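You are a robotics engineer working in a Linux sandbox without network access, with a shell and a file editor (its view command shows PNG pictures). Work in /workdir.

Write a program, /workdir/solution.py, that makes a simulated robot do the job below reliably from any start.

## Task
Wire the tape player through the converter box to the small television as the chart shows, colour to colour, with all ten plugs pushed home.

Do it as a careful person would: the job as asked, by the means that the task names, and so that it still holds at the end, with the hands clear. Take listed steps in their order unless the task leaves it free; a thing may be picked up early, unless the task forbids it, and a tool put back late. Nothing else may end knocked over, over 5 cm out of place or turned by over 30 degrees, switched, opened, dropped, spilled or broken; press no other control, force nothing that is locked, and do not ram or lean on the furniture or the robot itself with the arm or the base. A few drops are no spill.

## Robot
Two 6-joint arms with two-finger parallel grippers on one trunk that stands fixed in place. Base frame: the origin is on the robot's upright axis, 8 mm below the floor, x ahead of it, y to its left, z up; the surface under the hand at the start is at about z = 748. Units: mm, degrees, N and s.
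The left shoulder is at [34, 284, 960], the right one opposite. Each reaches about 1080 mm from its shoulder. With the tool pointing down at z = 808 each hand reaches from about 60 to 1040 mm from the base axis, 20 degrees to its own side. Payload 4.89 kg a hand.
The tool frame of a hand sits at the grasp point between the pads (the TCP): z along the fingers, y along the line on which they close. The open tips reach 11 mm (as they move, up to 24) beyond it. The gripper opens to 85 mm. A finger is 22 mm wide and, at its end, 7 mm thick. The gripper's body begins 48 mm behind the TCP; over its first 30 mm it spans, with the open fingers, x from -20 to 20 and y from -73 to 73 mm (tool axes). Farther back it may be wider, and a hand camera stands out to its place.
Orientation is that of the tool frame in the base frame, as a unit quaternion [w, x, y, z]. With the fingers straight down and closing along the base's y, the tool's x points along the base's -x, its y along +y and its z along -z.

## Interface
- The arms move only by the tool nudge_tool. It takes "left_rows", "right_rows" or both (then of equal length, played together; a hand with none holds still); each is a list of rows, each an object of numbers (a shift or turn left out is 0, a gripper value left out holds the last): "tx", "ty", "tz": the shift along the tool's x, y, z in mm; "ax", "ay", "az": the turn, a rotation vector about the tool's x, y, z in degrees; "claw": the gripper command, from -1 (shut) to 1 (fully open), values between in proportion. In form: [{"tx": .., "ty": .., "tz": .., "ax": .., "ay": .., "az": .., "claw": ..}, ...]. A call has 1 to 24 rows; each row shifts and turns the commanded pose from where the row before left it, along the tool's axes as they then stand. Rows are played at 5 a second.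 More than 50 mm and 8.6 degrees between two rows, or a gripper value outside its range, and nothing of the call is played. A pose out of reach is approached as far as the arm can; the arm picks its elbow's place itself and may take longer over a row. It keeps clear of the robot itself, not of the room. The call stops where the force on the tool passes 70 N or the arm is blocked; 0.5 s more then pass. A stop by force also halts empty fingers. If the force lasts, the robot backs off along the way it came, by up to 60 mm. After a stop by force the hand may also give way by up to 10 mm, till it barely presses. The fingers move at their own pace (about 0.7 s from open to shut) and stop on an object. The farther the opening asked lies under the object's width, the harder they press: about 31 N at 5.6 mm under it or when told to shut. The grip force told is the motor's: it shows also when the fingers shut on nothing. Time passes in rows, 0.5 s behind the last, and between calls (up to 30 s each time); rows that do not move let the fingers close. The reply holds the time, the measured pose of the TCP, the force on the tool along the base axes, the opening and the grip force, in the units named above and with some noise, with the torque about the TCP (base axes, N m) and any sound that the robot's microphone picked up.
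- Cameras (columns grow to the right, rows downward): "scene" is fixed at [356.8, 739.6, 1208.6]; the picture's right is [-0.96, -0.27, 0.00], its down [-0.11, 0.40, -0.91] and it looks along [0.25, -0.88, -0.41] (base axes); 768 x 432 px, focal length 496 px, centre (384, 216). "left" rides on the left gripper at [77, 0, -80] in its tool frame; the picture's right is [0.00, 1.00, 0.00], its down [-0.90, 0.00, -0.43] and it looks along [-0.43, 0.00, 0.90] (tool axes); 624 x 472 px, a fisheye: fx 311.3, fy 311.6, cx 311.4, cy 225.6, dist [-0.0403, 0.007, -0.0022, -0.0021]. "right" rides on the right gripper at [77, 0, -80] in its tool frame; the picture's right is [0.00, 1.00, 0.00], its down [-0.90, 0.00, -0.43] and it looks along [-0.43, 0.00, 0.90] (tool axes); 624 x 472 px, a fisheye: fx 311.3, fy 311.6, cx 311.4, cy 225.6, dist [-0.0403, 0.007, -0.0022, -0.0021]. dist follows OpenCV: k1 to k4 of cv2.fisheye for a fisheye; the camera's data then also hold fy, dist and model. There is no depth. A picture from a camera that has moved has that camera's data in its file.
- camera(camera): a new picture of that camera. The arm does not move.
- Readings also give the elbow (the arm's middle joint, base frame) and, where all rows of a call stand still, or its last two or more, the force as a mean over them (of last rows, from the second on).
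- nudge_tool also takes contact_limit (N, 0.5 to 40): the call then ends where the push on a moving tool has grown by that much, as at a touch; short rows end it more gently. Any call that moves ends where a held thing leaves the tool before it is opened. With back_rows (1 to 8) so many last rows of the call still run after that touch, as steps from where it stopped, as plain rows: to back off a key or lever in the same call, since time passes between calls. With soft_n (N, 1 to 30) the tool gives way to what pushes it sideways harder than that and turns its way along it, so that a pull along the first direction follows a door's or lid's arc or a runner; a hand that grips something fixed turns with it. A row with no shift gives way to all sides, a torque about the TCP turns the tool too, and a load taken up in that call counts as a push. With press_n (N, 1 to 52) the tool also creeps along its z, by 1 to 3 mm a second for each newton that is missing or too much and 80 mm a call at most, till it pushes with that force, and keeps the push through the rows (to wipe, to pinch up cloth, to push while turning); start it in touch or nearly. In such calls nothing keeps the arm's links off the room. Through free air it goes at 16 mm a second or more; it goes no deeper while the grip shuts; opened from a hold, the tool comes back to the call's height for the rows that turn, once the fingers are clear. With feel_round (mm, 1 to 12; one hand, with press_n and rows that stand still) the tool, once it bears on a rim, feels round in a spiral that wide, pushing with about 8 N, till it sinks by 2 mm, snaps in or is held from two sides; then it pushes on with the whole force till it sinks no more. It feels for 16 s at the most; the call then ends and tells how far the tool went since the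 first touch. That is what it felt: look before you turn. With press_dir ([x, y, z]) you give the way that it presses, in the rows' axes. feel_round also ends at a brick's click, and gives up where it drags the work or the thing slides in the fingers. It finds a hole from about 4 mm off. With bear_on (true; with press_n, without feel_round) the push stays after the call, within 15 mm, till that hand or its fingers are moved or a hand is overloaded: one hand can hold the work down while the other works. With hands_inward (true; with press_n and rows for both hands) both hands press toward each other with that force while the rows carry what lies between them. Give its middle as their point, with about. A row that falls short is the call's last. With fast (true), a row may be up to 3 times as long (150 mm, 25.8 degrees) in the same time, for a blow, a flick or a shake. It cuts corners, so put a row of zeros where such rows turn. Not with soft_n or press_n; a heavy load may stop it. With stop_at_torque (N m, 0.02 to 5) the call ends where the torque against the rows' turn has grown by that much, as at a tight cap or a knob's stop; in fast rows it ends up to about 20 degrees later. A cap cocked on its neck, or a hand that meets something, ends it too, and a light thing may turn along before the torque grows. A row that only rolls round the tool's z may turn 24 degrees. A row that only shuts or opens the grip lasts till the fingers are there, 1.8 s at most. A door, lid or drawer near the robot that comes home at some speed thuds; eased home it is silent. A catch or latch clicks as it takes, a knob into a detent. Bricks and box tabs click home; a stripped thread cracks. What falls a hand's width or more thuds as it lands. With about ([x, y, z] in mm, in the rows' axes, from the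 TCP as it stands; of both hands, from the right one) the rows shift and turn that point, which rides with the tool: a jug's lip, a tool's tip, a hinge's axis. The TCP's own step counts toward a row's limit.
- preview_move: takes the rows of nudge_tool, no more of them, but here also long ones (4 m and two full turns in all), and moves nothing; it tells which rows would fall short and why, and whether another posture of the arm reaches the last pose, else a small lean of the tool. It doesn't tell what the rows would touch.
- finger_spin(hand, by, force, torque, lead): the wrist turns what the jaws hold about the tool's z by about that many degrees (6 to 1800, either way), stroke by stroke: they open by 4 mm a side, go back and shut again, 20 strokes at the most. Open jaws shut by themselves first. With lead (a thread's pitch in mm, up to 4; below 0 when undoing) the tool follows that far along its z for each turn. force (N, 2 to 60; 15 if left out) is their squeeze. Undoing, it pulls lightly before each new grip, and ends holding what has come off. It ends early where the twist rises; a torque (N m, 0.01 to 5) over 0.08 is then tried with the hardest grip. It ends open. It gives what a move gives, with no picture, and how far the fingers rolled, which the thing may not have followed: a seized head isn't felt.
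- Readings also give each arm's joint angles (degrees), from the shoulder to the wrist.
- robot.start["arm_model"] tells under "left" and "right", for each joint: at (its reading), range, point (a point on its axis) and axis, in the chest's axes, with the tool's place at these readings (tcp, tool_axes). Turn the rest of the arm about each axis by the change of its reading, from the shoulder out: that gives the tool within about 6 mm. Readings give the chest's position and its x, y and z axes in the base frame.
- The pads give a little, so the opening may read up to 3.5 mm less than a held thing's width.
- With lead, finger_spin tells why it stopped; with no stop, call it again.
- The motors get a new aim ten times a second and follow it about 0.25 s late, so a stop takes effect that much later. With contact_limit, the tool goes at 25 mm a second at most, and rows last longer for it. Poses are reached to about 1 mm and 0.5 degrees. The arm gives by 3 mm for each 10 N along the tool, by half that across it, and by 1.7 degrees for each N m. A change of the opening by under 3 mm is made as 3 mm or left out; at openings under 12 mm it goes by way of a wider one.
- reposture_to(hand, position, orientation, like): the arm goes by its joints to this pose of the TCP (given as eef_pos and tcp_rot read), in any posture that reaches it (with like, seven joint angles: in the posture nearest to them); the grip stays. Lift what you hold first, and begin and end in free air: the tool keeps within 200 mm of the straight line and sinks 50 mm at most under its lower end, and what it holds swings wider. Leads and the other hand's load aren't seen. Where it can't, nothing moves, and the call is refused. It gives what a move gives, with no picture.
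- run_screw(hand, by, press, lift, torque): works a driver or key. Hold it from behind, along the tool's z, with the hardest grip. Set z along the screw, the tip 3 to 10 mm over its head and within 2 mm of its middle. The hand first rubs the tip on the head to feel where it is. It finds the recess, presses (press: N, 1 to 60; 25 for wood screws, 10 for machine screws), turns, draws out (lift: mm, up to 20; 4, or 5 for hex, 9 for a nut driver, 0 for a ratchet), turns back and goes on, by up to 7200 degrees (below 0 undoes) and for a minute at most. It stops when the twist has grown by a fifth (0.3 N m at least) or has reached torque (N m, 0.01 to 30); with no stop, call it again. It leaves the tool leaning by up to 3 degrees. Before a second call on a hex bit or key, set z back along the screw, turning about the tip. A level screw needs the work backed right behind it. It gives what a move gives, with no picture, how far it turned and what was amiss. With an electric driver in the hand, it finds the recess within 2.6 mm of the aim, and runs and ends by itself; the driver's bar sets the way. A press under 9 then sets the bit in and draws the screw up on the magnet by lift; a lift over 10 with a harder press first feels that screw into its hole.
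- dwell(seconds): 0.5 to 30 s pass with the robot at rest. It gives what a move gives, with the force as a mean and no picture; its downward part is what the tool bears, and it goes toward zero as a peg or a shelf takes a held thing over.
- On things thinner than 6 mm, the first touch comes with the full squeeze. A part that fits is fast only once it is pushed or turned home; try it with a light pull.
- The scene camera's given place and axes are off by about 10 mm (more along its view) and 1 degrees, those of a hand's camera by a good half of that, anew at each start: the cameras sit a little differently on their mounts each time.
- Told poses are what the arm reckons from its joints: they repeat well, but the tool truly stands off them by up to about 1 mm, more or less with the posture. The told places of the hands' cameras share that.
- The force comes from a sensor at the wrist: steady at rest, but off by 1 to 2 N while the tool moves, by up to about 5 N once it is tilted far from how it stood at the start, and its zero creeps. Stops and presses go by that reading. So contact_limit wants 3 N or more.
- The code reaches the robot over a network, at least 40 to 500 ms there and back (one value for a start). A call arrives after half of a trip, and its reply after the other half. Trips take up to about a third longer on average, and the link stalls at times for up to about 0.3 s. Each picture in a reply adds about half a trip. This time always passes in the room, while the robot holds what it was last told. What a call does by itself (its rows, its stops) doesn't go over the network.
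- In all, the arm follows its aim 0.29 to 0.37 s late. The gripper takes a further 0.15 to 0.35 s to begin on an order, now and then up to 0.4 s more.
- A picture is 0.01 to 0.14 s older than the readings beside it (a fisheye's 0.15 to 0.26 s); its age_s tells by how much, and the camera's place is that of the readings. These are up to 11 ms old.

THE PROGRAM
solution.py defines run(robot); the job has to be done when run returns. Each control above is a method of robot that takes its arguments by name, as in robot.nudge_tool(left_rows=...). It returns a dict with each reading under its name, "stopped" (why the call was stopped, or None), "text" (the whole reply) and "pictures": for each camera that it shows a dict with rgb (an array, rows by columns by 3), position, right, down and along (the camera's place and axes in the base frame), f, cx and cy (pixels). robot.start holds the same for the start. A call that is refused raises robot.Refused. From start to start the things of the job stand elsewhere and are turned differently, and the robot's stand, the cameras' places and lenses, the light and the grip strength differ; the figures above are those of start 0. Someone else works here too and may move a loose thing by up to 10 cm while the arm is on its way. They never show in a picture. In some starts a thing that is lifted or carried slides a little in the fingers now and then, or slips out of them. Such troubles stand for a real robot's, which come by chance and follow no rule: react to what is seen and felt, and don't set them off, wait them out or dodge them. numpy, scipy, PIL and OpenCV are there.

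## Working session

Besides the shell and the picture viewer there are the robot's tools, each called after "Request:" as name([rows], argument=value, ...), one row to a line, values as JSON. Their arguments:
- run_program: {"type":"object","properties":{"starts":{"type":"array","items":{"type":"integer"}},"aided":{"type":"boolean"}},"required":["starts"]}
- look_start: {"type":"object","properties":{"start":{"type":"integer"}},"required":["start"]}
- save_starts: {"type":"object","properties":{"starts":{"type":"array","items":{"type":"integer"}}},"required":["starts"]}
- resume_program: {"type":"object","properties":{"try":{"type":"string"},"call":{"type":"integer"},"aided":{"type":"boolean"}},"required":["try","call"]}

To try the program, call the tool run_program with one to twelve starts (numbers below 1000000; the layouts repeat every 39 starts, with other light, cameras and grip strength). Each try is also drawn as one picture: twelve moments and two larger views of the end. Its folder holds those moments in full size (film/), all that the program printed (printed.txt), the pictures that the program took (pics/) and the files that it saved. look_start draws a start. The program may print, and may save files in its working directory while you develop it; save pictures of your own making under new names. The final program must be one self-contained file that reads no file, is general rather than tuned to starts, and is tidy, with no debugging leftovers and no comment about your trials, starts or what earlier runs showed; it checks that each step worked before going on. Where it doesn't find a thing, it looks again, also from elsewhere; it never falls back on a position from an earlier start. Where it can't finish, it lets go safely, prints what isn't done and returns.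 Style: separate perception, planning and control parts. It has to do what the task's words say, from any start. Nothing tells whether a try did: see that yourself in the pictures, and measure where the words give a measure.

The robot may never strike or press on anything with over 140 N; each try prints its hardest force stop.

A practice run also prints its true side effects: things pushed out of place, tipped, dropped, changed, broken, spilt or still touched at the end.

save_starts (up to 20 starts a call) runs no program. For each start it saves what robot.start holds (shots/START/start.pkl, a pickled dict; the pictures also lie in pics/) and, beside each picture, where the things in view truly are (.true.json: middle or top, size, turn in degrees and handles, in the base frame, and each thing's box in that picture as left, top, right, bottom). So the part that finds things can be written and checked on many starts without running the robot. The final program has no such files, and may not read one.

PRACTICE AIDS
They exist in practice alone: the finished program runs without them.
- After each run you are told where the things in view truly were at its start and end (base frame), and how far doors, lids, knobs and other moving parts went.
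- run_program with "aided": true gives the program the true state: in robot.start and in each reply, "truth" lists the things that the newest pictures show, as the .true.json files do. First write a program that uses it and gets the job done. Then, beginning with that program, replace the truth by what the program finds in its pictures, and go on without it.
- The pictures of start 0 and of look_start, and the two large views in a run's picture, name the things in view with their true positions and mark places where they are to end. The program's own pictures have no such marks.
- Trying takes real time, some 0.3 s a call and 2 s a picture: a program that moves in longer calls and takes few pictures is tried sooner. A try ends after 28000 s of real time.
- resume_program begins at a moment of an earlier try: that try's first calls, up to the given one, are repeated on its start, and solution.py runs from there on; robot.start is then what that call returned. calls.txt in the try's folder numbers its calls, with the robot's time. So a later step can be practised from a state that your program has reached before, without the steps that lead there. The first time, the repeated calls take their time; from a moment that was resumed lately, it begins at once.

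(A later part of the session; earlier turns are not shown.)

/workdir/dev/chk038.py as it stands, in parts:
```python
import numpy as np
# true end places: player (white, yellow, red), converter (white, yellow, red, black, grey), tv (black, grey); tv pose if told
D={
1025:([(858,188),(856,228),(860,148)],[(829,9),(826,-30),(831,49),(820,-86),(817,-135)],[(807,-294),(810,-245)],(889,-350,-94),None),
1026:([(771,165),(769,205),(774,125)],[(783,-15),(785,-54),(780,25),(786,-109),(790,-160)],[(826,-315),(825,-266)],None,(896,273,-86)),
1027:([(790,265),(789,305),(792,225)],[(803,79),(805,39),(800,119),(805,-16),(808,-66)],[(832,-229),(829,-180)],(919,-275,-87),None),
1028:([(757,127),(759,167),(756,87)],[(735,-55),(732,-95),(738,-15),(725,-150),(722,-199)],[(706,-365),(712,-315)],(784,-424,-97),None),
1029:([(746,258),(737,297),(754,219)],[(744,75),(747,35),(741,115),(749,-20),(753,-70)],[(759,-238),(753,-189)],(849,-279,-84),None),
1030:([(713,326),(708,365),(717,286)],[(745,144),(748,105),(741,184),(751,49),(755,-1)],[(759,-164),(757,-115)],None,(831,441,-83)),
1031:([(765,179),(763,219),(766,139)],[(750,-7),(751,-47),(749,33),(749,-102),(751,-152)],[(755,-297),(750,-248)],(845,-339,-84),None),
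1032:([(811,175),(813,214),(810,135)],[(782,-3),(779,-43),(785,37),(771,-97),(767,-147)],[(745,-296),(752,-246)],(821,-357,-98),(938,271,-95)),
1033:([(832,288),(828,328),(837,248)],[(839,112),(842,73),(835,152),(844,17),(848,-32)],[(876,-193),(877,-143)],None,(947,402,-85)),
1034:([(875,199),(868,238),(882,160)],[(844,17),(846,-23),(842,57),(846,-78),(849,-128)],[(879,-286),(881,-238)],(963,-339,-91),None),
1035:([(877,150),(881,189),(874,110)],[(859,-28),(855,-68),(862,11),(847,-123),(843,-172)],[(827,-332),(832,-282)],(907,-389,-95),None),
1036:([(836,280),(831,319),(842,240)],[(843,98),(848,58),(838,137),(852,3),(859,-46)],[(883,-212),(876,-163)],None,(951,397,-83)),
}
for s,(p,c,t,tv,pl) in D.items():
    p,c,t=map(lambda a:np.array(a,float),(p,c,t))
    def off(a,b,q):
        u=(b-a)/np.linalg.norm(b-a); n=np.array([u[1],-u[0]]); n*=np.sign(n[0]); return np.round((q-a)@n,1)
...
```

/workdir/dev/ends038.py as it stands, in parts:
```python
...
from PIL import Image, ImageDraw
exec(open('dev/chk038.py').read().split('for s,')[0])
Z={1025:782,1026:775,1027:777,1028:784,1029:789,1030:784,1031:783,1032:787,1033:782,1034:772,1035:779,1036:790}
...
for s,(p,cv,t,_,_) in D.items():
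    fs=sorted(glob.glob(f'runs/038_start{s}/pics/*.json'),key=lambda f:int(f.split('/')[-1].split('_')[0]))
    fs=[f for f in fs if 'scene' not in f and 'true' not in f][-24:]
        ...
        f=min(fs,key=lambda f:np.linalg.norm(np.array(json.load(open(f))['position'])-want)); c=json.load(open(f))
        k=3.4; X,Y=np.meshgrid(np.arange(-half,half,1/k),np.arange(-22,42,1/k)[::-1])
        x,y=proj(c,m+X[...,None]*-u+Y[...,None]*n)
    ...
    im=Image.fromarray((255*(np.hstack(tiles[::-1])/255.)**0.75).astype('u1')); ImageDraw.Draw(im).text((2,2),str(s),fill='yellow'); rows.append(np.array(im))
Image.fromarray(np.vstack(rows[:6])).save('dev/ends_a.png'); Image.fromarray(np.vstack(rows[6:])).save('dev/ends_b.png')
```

```bash
cd /workdir && sed -n 1345,1755p solution.py
```

```text
def carry(arm, held, *way):
    if not lead_gently(arm, *way):
        raise Trouble("the lead is held back")
    if not arm.holds(held.kind.width):
        raise Trouble("the plug has slipped out of the fingers")


class Push:
    """A push of a plug at its socket. touch is the tool's pose with the plug's tip at the socket's mouth."""

    def __init__(self, arm, touch, mouth, kind):
        self.arm, self.touch, self.mouth, self.kind = arm, touch, mouth, kind
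        self.inward, self.calm, self.snaps = mouth.R[:, 0], arm.force, arm.snaps
        self.trace = []     # depth and force after each step

    @property
    def depth(self):
        return (self.arm.tool.p - self.touch.p) @ self.inward

    @property
    def force(self):
        return (self.calm - self.arm.force) @ self.inward

    @property
    def stalled(self):
        return self.force > 13 and any(self.depth - d < 1 and self.force - f > 7 for d, f in self.trace)

    def advance(self):
        """A small step inward. A plug jams under a load from the side, so the tool gives way to such a load."""
        side = self.arm.force - self.calm + self.force * self.inward
        ahead = 0.3 if np.linalg.norm(side) > 3 else 2.5 if self.force < 8 else 1.4
        aside = 0.25 * side * ramp(np.linalg.norm(side), 0.5, 1.5)
        self.arm.attempt(self.arm.aim.shifted(ahead * self.inward + aside))
        self.trace.append((self.depth, self.force))

    def rock(self):
        """Rolls the plug to and fro about the socket's axis, to free a corner that has caught."""
        tool = self.mouth.inv() @ self.arm.aim
        self.arm.attempt(*(self.mouth.moved(ax=roll) @ tool for roll in (4, 4, 0, -4, -4, 0)))

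    def outcome(self, limit):
        if self.arm.snaps > self.snaps:
            return "home"
        if self.force > limit or len(self.trace) > 50:
            return "firm"
        if self.depth > self.kind.home + (3 if self.force > 5 else 9):
            return "yielding" if any(force > 4 for _, force in self.trace) else "missed"
        return None

    def ease_off(self, outcome):
        if outcome == "home":
            self.arm.attempt(self.arm.aim.shifted(2.5 * self.inward))
        self.arm.attempt(between(self.arm.aim, self.arm.tool, 0.8))
        return outcome

    def in_fingers(self):
        """Pushes a plug that the fingers hold.

        Returns "home", "rim" (it met something hard at the mouth), "stuck" (it did so farther in),
        "firm" (it met the force limit), "yielding" (the device or the grip gives way) or "missed".
        """
        outcome = None
        while not outcome:
            self.advance()
            if self.stalled:
                self.rock()
            outcome = self.outcome(36)
            if self.stalled and outcome != "home":
                outcome = "rim" if self.depth < 2.4 else outcome and "stuck"
        return self.ease_off(outcome)

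    def from_behind(self):
        """Pushes against the back of a plug's body, with the fingers loosely around its boot."""
        self.arm.grip(7)
        while not (outcome := self.outcome(55)):
            self.advance()
        return self.ease_off(outcome)


@contextmanager
def bearing_down(arm, tools):
    """Keeps a device in place with the first of these poses that the arm reaches, if there is one."""
    ways = ([tool.moved(z=-110).shifted(30 * UP), tool.shifted(15 * UP), tool.shifted(-16 * UP)] for tool in tools[:40])
    way = next((way for way in ways if arm.reaches(*way)), None)
    if way is None:
        yield
        return
    try:
        arm.move(*way[:2], opening=0, rest=1)
        if not arm.attempt(way[2], step=3, contact_limit=4):
            raise Trouble("the device isn't where it was seen")
        arm.attempt(rest=14, press_n=42, press_dir=list(-UP @ arm.aim.R), bear_on=True)
        yield
    finally:
        arm.attempt(arm.aim.shifted(50 * UP), step=10, rest=1)
        arm.attempt(way[0], PARKED[arm.hand], rest=1)


# ====================================================================== control: the job

ROUNDS = 3
ATTEMPTS = 10       # for each lead in a round
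# Offsets (y, z) from a socket's mouth at which a plug is tried when it meets the rim.
POKES = ((0, 0), (0, 1.5), (0, -1.5), (1.4, 0.7), (-1.4, 0.7), (1.4, -0.7), (-1.4, -0.7), (0, 3), (0, -3))


class Wiring:
    def __init__(self, robot):
        self.filled = set()     # the sockets that have a plug in them
        self.home = set()       # those of them whose plug is pushed home
        self.tried = []         # loose plugs, as they lay each time that a hand went for them
        self.gripped = []       # those of them that it took by the body
        self.hauled = []        # and those that it took by the cord
        self.pressed = []       # sockets, once for each time that their plug was pushed again
        self.arms = {hand: Arm(robot, hand, Desk(filled=self.filled)) for hand in HANDS}

    def take_arm(self, hand):
        """This hand's arm, with the other one out of its way."""
        self.arms[OTHER[hand]].park()
        return self.arms[hand]

    # ------------------------------------------------------------------ finding things

    def survey(self):
        """Finds the three devices and calibrates both cameras."""
        for arm in self.arms.values():
            arm.move(PARKED[arm.hand], opening=FULL_OPENING)
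        self.measure_desk(self.take_arm("right"))
        self.find_device(self.arms["right"], TELEVISION, self.arms["right"].desk.faces[CONVERTER].moved(y=-350))
        self.measure_desk(self.take_arm("left"))

    def measure_desk(self, arm):
        """Looks for the converter and the player from place after place, and calibrates the camera on them."""
        for x, y in ((590, 30), (560, 200), (560, -140), (680, 30)):
            arm.move(Pose(np.array([x, y, 950.0]), tool_axes(0, 28)), rest=2)
            views = [arm.look()]
            faces = rough_faces(views[0])
            if CONVERTER in faces:
                arm.desk.faces.update(faces)
                views += [arm.look_from(tool) for tool in calibration_poses(arm.desk)]
                arm.dazzled = any(glare_in(view.rgb).mean() > 0.25 for view in views)
                result = calibrate(views)
                if result:
                    arm.mount, desk = result
                    arm.desk = Desk(arm.desk.faces | desk.faces, desk.white, self.filled)
                    return
        raise Trouble("the converter and the player weren't found")

    def find_device(self, arm, device, guess):
        """Looks for a device where it is expected, then to either side."""
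        for y in (0, -120, 120):
            near = guess.moved(y=y)
            view = arm.look_from(viewpoint(near.at([0, 20, 35]), 340, near.yaw, 45))
            quality, face = search_face(view, device, near, 125)
            if quality > 0.55:
                return self.record(device, face)
        raise Trouble(f"the {device.name} wasn't found")

    def record(self, device, face):
        for arm in self.arms.values():
            arm.desk.faces[device] = face

    def find_mouth(self, arm, socket):
        """Measures where a socket's device stands now. Returns the socket's mouth, or None if it is hidden."""
        device = socket.device
        for again in (False, True):
            if again and device.loose:
                self.find_device(arm, device, arm.desk.faces[device])
            views = [arm.look_from(tool) for tool in socket_poses(arm.desk.mouth(socket))]
            quality, face = 1.0, arm.desk.faces[device]
            if device.loose:
                quality, face = refine_face(views, device, face)
            mouth = pinpoint(views, face.moved(y=socket.y), socket)
            if quality > 0.4 and (mouth or again or socket in self.filled):
                if device.loose:
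                    self.record(device, face)
                return mouth
        raise Trouble(f"the {device.name} can't be made out")

    def find_plugs(self, lead, sockets, attempt):
        """Looks over the table until it has seen the loose plugs for these sockets of a lead."""
        hands = HANDS if lead[0].device is PLAYER else HANDS[::-1]
        arm = self.take_arm(min(hands, key=lambda hand: self.arms[hand].dazzled))
        desk, plugs = arm.desk, []
        anchors = [desk.mouth(socket) for socket in lead if socket not in sockets]
        for tool in overview_poses(arm.hand, desk, lead, attempt):
            tints = arm.tints_from([tool])
            below = tints[0].view.pose.shifted([40, 0, 0]).raised_to(desk.table + PLUG_HEIGHT / 2).p
            seen = loose_plugs(tints, desk, lead[0].colour, {s.kind for s in sockets}, below, (220, 300))
            seen = [plug for plug in seen if all(distance(plug.pose, anchor) < LEAD_LENGTH for anchor in anchors)]
            plugs = distinct(plugs + [replace(p, score=p.score - 0.04 * times_in(self.tried, p)) for p in seen])
            if sum(plug.score > 0.86 for plug in plugs) >= len(sockets):
                break
        return plugs

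    def examine(self, arm, guess):
        """Looks at a plug from close by. Returns it (scored 0 if it is covered), its cord and the clutter."""
        tints = arm.tints_from(plug_poses(guess))
        found = loose_plugs(tints, arm.desk, guess.colour, [guess.kind], guess.pose.p, (70, 70), [guess])
        plug = max(found, key=lambda p: p.score - distance(p.pose, guess.pose) / 300, default=replace(guess, score=0))
        self.tried.append(plug)
        cord = trace_cord(tints, plug, arm.desk.table, 150)
        if not found and thin_length(tints, plug.colour, cord) < 60:
            raise Trouble("the plug isn't where it was seen")
        return plug, cord, clutter_around(tints, plug, cord, arm.desk.table)

    # ------------------------------------------------------------------ a loose plug

    def connect(self, lead, sockets, attempt):
        """Puts one more plug of a lead into its socket, or else moves it to where it can be gripped."""
        choice = choose_end(self.arms["left"].desk, self.find_plugs(lead, sockets, attempt), sockets)
        if choice is None:
            raise Trouble("no loose plug was found")
        plug, socket = choice
        arm = self.take_arm(choose_hand({hand: arm.desk for hand, arm in self.arms.items()}, plug, socket))
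        mouth = self.find_mouth(arm, socket) or arm.desk.mouth(socket)
        plug, cord, clutter = self.examine(arm, plug)
        grasp = first_in_reach(arm, plan_grasp(arm.hand, arm.desk, plug, socket, clutter))
        patience = 40 + 15 * sum(other.colour == plug.colour for other in self.tried)
        patience += 200 * (times_in(self.hauled, plug) - times_in(self.gripped, plug))
        try:
            if grasp and plug.score and grasp.snags < patience:
                self.gripped.append(plug)
                take(arm, grasp, plug.kind.width)
                held = as_held(plug, arm.tool)
                lead_gently(arm, plan_retreat(arm.desk, plug, arm.aim, clutter))
                self.deliver(arm, held, socket, mouth)
            else:
                self.hauled.append(plug)
                self.haul(arm, plug, socket, cord, clutter)
        finally:
            let_go(arm)

    def haul(self, arm, plug, socket, cord, clutter):
        """Drags a plug by its cord to a free place."""
        grasp = first_in_reach(arm, plan_cord_grasp(arm.hand, arm.desk, cord, clutter))
        if grasp is None:
            raise Trouble("the lead can't be gripped where it lies")
        goal = plan_haul(arm.hand, arm.desk, plug, socket, grasp.tool, clutter)
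        take(arm, grasp, CORD)
        lifted = grasp.tool.shifted(10 * UP)
        lead_gently(arm, lifted, lifted.shifted(-20 * plug.pose.levelled().R[:, 0]), goal.shifted(10 * UP))
        lead_gently(arm, arm.aim.shifted(-7 * UP))

    def deliver(self, arm, held, socket, mouth):
        """Lifts a gripped plug and takes it into its socket. If that fails, it is laid back."""
        origin, lifted = arm.aim, drawn_back(arm.aim, 25)
        high = holding_at(arm.desk, lifted, held, CARRY_HEIGHT)
        try:
            carry(arm, held, lifted, high)
            for pokes in (POKES[:3], POKES):
                self.insert(arm, self.inspect(arm, held, mouth), socket, mouth, pokes)
                if socket in self.filled:
                    return
            raise Trouble("the plug doesn't find its socket")
        except Trouble:
            if socket not in self.filled and arm.opening > 2:
                lead_gently(arm, arm.aim.raised_to(high.p[2]), origin.raised_to(high.p[2]))
                arm.attempt(holding_at(arm.desk, arm.aim, held, 10), contact_limit=5)
            raise

    def inspect(self, arm, held, mouth):
        """Looks at how the plug sits between the fingers."""
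        tints = []
        for x, y in ((-125, 8), (-110, -8)):
            tool = Pose(mouth.at([x, y, CARRY_HEIGHT - SOCKET_HEIGHT + FINGER_TIP]), tool_axes(mouth.yaw, 0))
            carry(arm, held, *route(arm.desk, arm.aim, tool, 50))
            tints.append(tints_of(arm.look(), arm.desk))
        seen = held_plug(tints, held)
        if seen.score < 0.7 or seating_margin(arm.hand, arm.desk, mouth, seen) < -6:
            raise Trouble("the fingers don't hold the plug as they should")
        if cord_across(tints, seen):
            raise Trouble("another cord hangs on the plug")
        return seen

    def insert(self, arm, held, socket, mouth, pokes):
        """Tries the held plug at these offsets (y, z) from the socket's mouth until it goes in."""
        inward, ready = mouth.R[:, 0], tool_at(mouth, held, -20)
        carry(arm, held, ready.shifted(20 * UP - 10 * inward), ready)
        with self.steadied(arm, socket, ready) if socket.device is TELEVISION else nullcontext():
            for y, z in pokes:
                touch = tool_at(mouth.moved(y=y, z=z), held, 0)
                arm.place(touch.shifted(-5 * inward), step=15)
                self.filled.add(socket)
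                push = Push(arm, touch, mouth, held.kind)
                outcome = push.in_fingers()
                if outcome == "home":
                    self.home.add(socket)
                if outcome in ("home", "firm", "yielding"):
                    return arm.grip(held.kind.width + 6)
                held = held.moved(x=max(-push.depth, 0))
                arm.move(touch.shifted((min(push.depth, 0) - 6) * inward), step=10)
                self.filled.remove(socket)
                if outcome != "rim":
                    break
            arm.move(ready, step=10)

    def steadied(self, arm, socket, tool):
        """Has the other hand hold the socket's device while this one pushes on from the given pose."""
        helper = self.arms[OTHER[arm.hand]]
        stroke = [tool, tool.shifted(30 * arm.desk.mouth(socket).R[:, 0])]
        return bearing_down(helper, plan_brace(helper.hand, helper.desk, socket, stroke))

    # ------------------------------------------------------------------ a plug in its socket

    def confirm(self, socket):
        """Looks at a filled socket, and pushes its plug again if it isn't known and seen to be home."""
        arm = self.take_arm(nearer_hand(self.arms["left"].desk, socket))
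        empty = self.find_mouth(arm, socket) is not None
        expected = arm.desk.plug_in(socket)
        seen = seated_plug(arm.tints_from(check_poses(arm.desk.mouth(socket))), expected)
        offset = expected.pose.local(seen.pose.p)
        present = seen.score > 0.6 and np.hypot(*offset[1:]) < 5
        looks_home = present and offset[0] > -2
        if socket in self.home and (looks_home or not (present or empty)):
            return
        self.home.discard(socket)
        if not present:
            self.filled.remove(socket)
            if not empty:
                self.pull_out(arm, socket)
            raise Trouble(f"the {socket} has to be put in again")
        self.pressed.append(socket)
        if self.pressed.count(socket) % 3 == 0:
            self.pull_out(arm, socket)
            raise Trouble(f"the {socket} won't go home")
        if self.press_home(arm, socket, seen) != "home" and not looks_home:
            raise Trouble(f"the {socket} isn't home")
        self.home.add(socket)

    def press_home(self, arm, socket, plug):
        """Pushes against the back of a plug's body, where the fingers can't slide. Returns how that ended."""
        mouth, kind = arm.desk.mouth(socket), socket.kind
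        inward = mouth.R[:, 0]
        against = plan_pusher(arm.hand, arm.desk, socket, plug)
        behind = against.shifted(-3 * inward)
        touch = against.shifted(-(mouth.local(plug.pose.p)[0] + kind.nose) * inward)
        try:
            arm.travel(drawn_back(behind, 40), opening=kind.width + 10, rest=2)
            arm.move(behind, contact_limit=8)
            arm.place(behind)
            with self.steadied(arm, socket, behind) if socket.device.loose else nullcontext():
                outcome = Push(arm, touch, mouth, kind).from_behind()
                arm.grip(kind.width + 6)
        finally:
            let_go(arm)
        return outcome

    def pull_out(self, arm, socket):
        """Draws a plug that sits badly in its socket back onto the table."""
        mouth = arm.desk.mouth(socket)
        tool = fingers_at(mouth.moved(x=-32), usual_tilt(socket), arm.desk.table + 18)
        drawn = tool.shifted(-30 * mouth.R[:, 0])
        try:
            arm.travel(drawn_back(tool, 60), opening=30, rest=2)
            arm.attempt(tool, contact_limit=8)
            arm.grip(0)
            with self.steadied(arm, socket, drawn) if socket.device is TELEVISION else nullcontext():
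                arm.attempt(drawn.raised_to(arm.aim.p[2]), contact_limit=35)
                lead_gently(arm, arm.aim.shifted(-50 * mouth.R[:, 0] - 12 * UP))
        finally:
            let_go(arm)
        if socket.device.loose:
            self.find_device(arm, socket.device, arm.desk.faces[socket.device])

    # ------------------------------------------------------------------ all of them

    def wire(self, lead):
        """Works on a lead until both its plugs are home or the attempts are used up."""
        for attempt in range(ATTEMPTS):
            sockets = [socket for socket in lead if socket not in self.home]
            begun = [socket for socket in sockets if socket in self.filled]
            with reported(f"{lead[0].colour} lead"):
                if begun:
                    self.confirm(begun[0])
                elif sockets:
                    self.connect(lead, sockets, attempt)

    def wire_all(self):
        """Wires every lead, checks every plug, and goes over what is still amiss."""
        for _ in range(ROUNDS):
            for lead in LEADS:
                self.wire(lead)
            for socket in sorted(self.filled, key=lambda s: -self.arms["left"].desk.mouth(s).p[1]):
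                with reported("Check"):
                    self.confirm(socket)
            if self.home.issuperset(SOCKETS):
                return


@contextmanager
def reported(step):
    """Prints what went wrong in a step and lets the job go on."""
    try:
        yield
    except Trouble as trouble:
        print(f"{step}: {trouble}")


def run(robot):
    wiring = Wiring(robot)
    try:
        wiring.survey()
        wiring.wire_all()
    except (Trouble, robot.Refused) as trouble:
        print(f"Stopped: {trouble}")
    for arm in wiring.arms.values():
        with reported("Parking"):
            arm.park()
    missing = [str(socket) for socket in SOCKETS if socket not in wiring.home]
    print("Not done: " + ", ".join(missing) if missing else "All ten plugs are home.")
```

```bash
cd /workdir && python - <<'EOF'
src=open('dev/chk038.py').read()
D='''import numpy as np
D={
1037:([(886,131),(888,170),(885,90)],[(849,-47),(847,-87),(852,-7),(841,-142),(838,-192)],[(848,-357),(851,-308)],(929,-413,-94),None),
1038:([(882,149),(883,189),(882,109)],[(847,-29),(843,-69),(851,10),(835,-124),(831,-173)],[(804,-303),(813,-255)],(878,-368,-100),None),
1039:([(872,261),(868,301),(876,222)],[(872,87),(875,47),(870,126),(876,-9),(879,-58)],[(899,-219),(899,-169)],(984,-269,-90),None),
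1040:([(824,66),(827,106),(822,27)],[(812,-113),(809,-153),(815,-73),(803,-208),(800,-258)],[(778,-424),(783,-375)],(858,-482,-95),None),
1041:([(787,187),(788,227),(785,147)],[(779,8),(777,-32),(780,48),(773,-87),(771,-137)],[(744,-297),(747,-247)],(826,-352,-93),None),
1042:([(757,190),(758,230),(756,150)],[(752,9),(749,-31),(755,49),(743,-86),(739,-135)],[(728,-291),(739,-242)],(800,-358,-103),None),
1043:([(863,124),(865,164),(861,84)],[(832,-49),(828,-88),(836,-9),(821,-143),(816,-193)],[(821,-347),(829,-298)],(896,-411,-100),None),
1044:([(845,220),(847,260),(843,181)],[(835,41),(833,1),(837,81),(828,-54),(826,-104)],[(817,-261),(823,-212)],(894,-322,-97),None),
1045:([(749,378),(743,418),(755,339)],[(766,198),(771,159),(761,238),(775,104),(781,54)],[(789,-108),(786,-58)],(878,-152,-86),None),
1046:([(775,224),(770,263),(780,184)],[(763,37),(767,-2),(759,77),(771,-58),(777,-107)],[(807,-269),(797,-220)],(901,-300,-78),None),
1047:([(833,172),(833,212),(833,132)],[(808,-11),(807,-51),(810,29),(802,-106),(801,-156)],[(811,-315),(816,-266)],None,None),
1048:([(823,202),(826,241),(821,162)],[(790,30),(786,-9),(794,70),(777,-63),(772,-114)],[(758,-268),(765,-219)],(834,-330,-98),None),
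1049:([(774,194),(770,234),(779,154)],[(792,16),(796,-24),(788,55),(799,-79),(805,-129)],[(833,-271),(835,-222)],(915,-325,-93),None),
1050:([(761,233),(759,273),(762,193)],[(764,54),(765,14),(763,94),(764,-41),(766,-91)],[(774,-251),(777,-201)],(856,-306,-93),None),
1051:([(888,228),(886,268),(890,188)],[(875,48),(877,8),(873,88),(876,-47),(879,-97)],[(898,-254),(903,-205)],None,None),
}
'''
open('dev/chk039.py','w').write(D+'for s,'+src.split('for s,')[1])
e=open('dev/ends038.py').read().replace('chk038','chk039').replace("runs/038_start","runs/0[34][90]_start")
import re
e=re.sub(r"Z=\{.*\}","Z=dict(zip(range(1037,1052),[778,773,790,777,786,783,782,781,789,790,781,787,786,776,790]))",e,count=1)
e=e.replace("np.arange(-22,42,1/k)","np.arange(-10,42,1/k)").replace("rows[:6]","rows[:8]").replace("rows[6:]","rows[8:]").replace("ends_a","ends_c").replace("ends_b","ends_d")
open('dev/ends039.py','w').write(e)
EOF
python dev/chk039.py; python dev/ends039.py
echo; for d in runs/03[789]_start* runs/040_start*; do cmp -s $d/solution.py solution.py || echo "differs $d"; n=$(grep -vc "All ten" $d/printed.txt); [ $n -gt 0 ] && echo "$d: $(grep -v 'All ten' $d/printed.txt | cut -c1-70 | tr '\n' '|')"; done | cat -n; cat runs/03[789]_start*/printed.txt runs/040_start*/printed.txt | grep -c "All ten"; cmp solution.py dev/final_2.py && echo final
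```

```text
1037 player mid off line -0.5  conv off red-grey line [ 0.   1.1 -0.8]  tv depth [-84.7 -85.1]
1038 player mid off line -0.5  conv off red-grey line [ 0.3  0.6 -1.3]  tv depth [-84.2 -83.6]
1039 player mid off line -0.1  conv off red-grey line [ 0.1  1.1 -0.6]  tv depth [-85. -85.]
1040 player mid off line -0.5  conv off red-grey line [ 0.2  0.5 -1.1]  tv depth [-84.8 -84. ]
1041 player mid off line 0.5  conv off red-grey line [ 0.9  0.9 -0.4]  tv depth [-84.8 -84.4]
1042 player mid off line 0.0  conv off red-grey line [ 0.5  1.  -0.3]  tv depth [-85.2 -85.5]
1043 player mid off line 0.0  conv off red-grey line [ 0.3  0.6 -0.4]  tv depth [-85.  -85.6]
1044 player mid off line 0.0  conv off red-grey line [ 0.4  0.8 -1. ]  tv depth [-83.9 -83.9]
1045 player mid off line -0.1  conv off red-grey line [ 0.6  1.4 -0.6]  tv depth [-85.7 -85.2]
1046 player mid off line 0.1  conv off red-grey line [ 0.1  0.3 -1.2]  tv depth [-85.5 -85.1]
1047 player mid off line 0.0  conv off red-grey line [-0.1  0.9 -1.4]
1048 player mid off line -0.5  conv off red-grey line [ 0.8  1.4 -1.1]  tv depth [-83.9 -83.8]
1049 player mid off line -0.5  conv off red-grey line [ 0.4  0.7 -1.4]  tv depth [-84.7 -85.3]
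1050 player mid off line 0.5  conv off red-grey line [ 0.4  0.7 -1.2]  tv depth [-84.8 -84.4]
1051 player mid off line -0.0  conv off red-grey line [ 0.7  1.4 -1.4]

     1	runs/037_start1017: grey lead: stopped in row 3 (right hand): the held thing left the tool|grey lead: the grey plug in the converter isn't home|grey lead: the grey plug in the converter isn't home|grey lead: the grey plug in the converter won't go home|grey lead: the grey plug in the converter has to be put in again|yellow lead: the fingers shut to 0 mm instead of 4 mm|
     2	runs/037_start1018: black lead: the fingers came down on something|
     3	runs/037_start1022: yellow lead: the fingers shut to 3 mm instead of 12 mm|
     4	runs/037_start1023: grey lead: the lead is held back|grey lead: the lead is held back|
     5	runs/038_start1026: black lead: the lead is held back|yellow lead: the lead is held back|
     6	runs/038_start1028: white lead: the fingers came down on something|
     7	runs/038_start1030: yellow lead: the lead is held back|yellow lead: the fingers shut to 6 mm instead of 12 mm|
     8	runs/038_start1032: red lead: the red plug in the player isn't home|
     9	runs/038_start1034: white lead: another cord hangs on the plug|
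    10	runs/039_start1037: white lead: another cord hangs on the plug|
    11	runs/039_start1043: grey lead: the grey plug in the converter isn't home|
    12	runs/039_start1045: white lead: the fingers came down on something|
    13	runs/039_start1046: red lead: the plug doesn't find its socket|red lead: the fingers shut to 2 mm instead of 4 mm|
39
final
```

View /workdir/dev/ends_c.png

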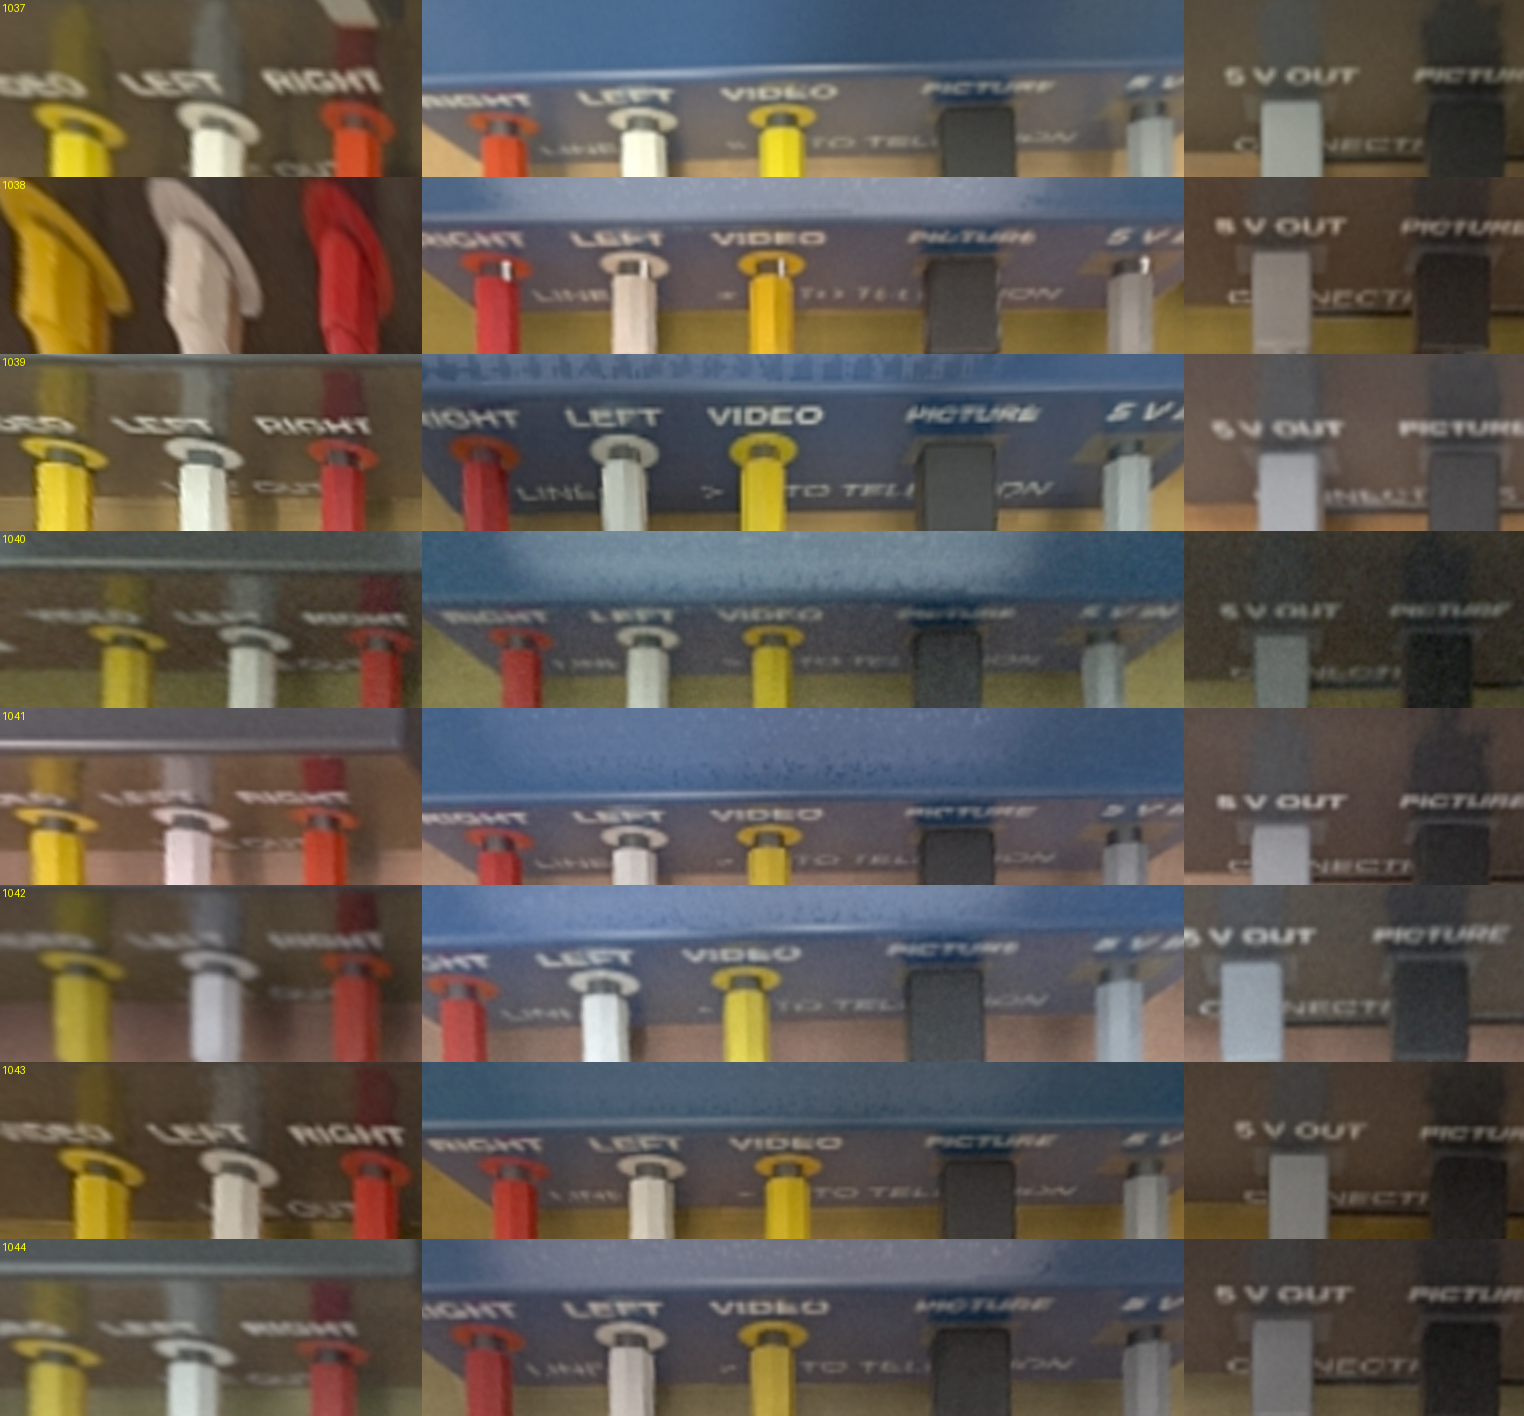

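View /workdir/dev/ends_d.png

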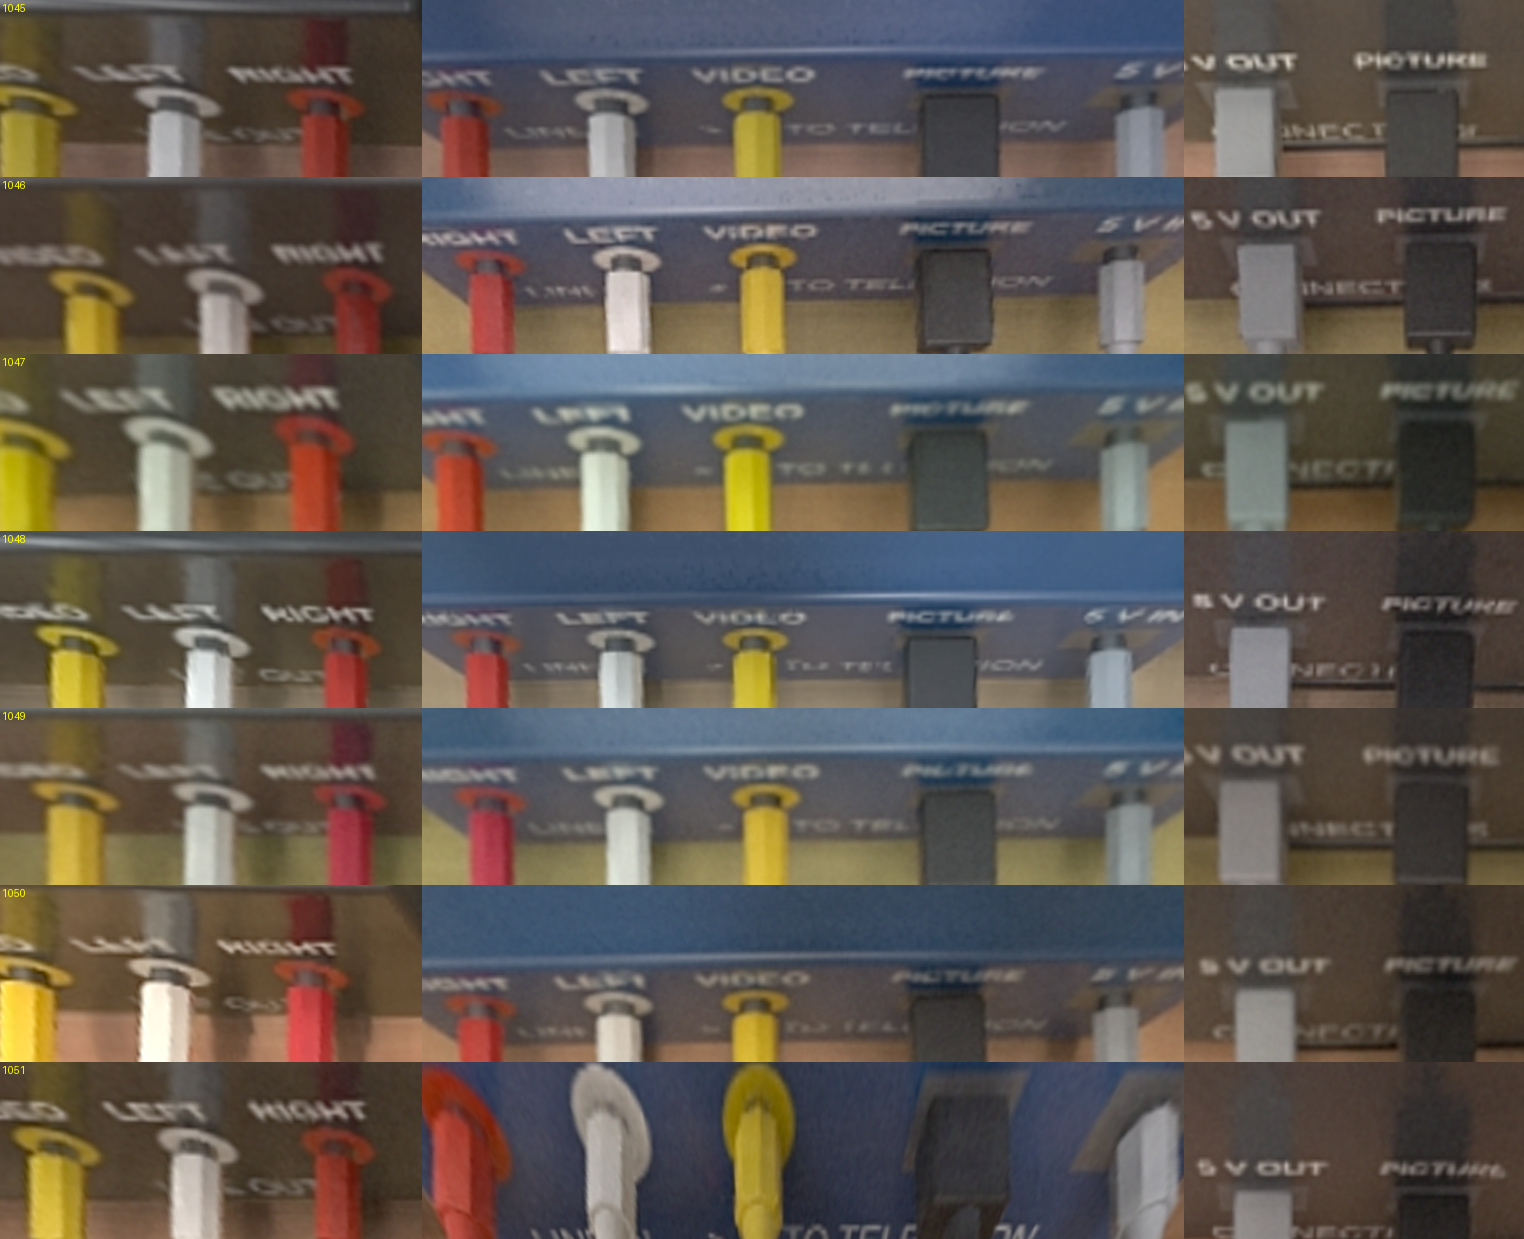

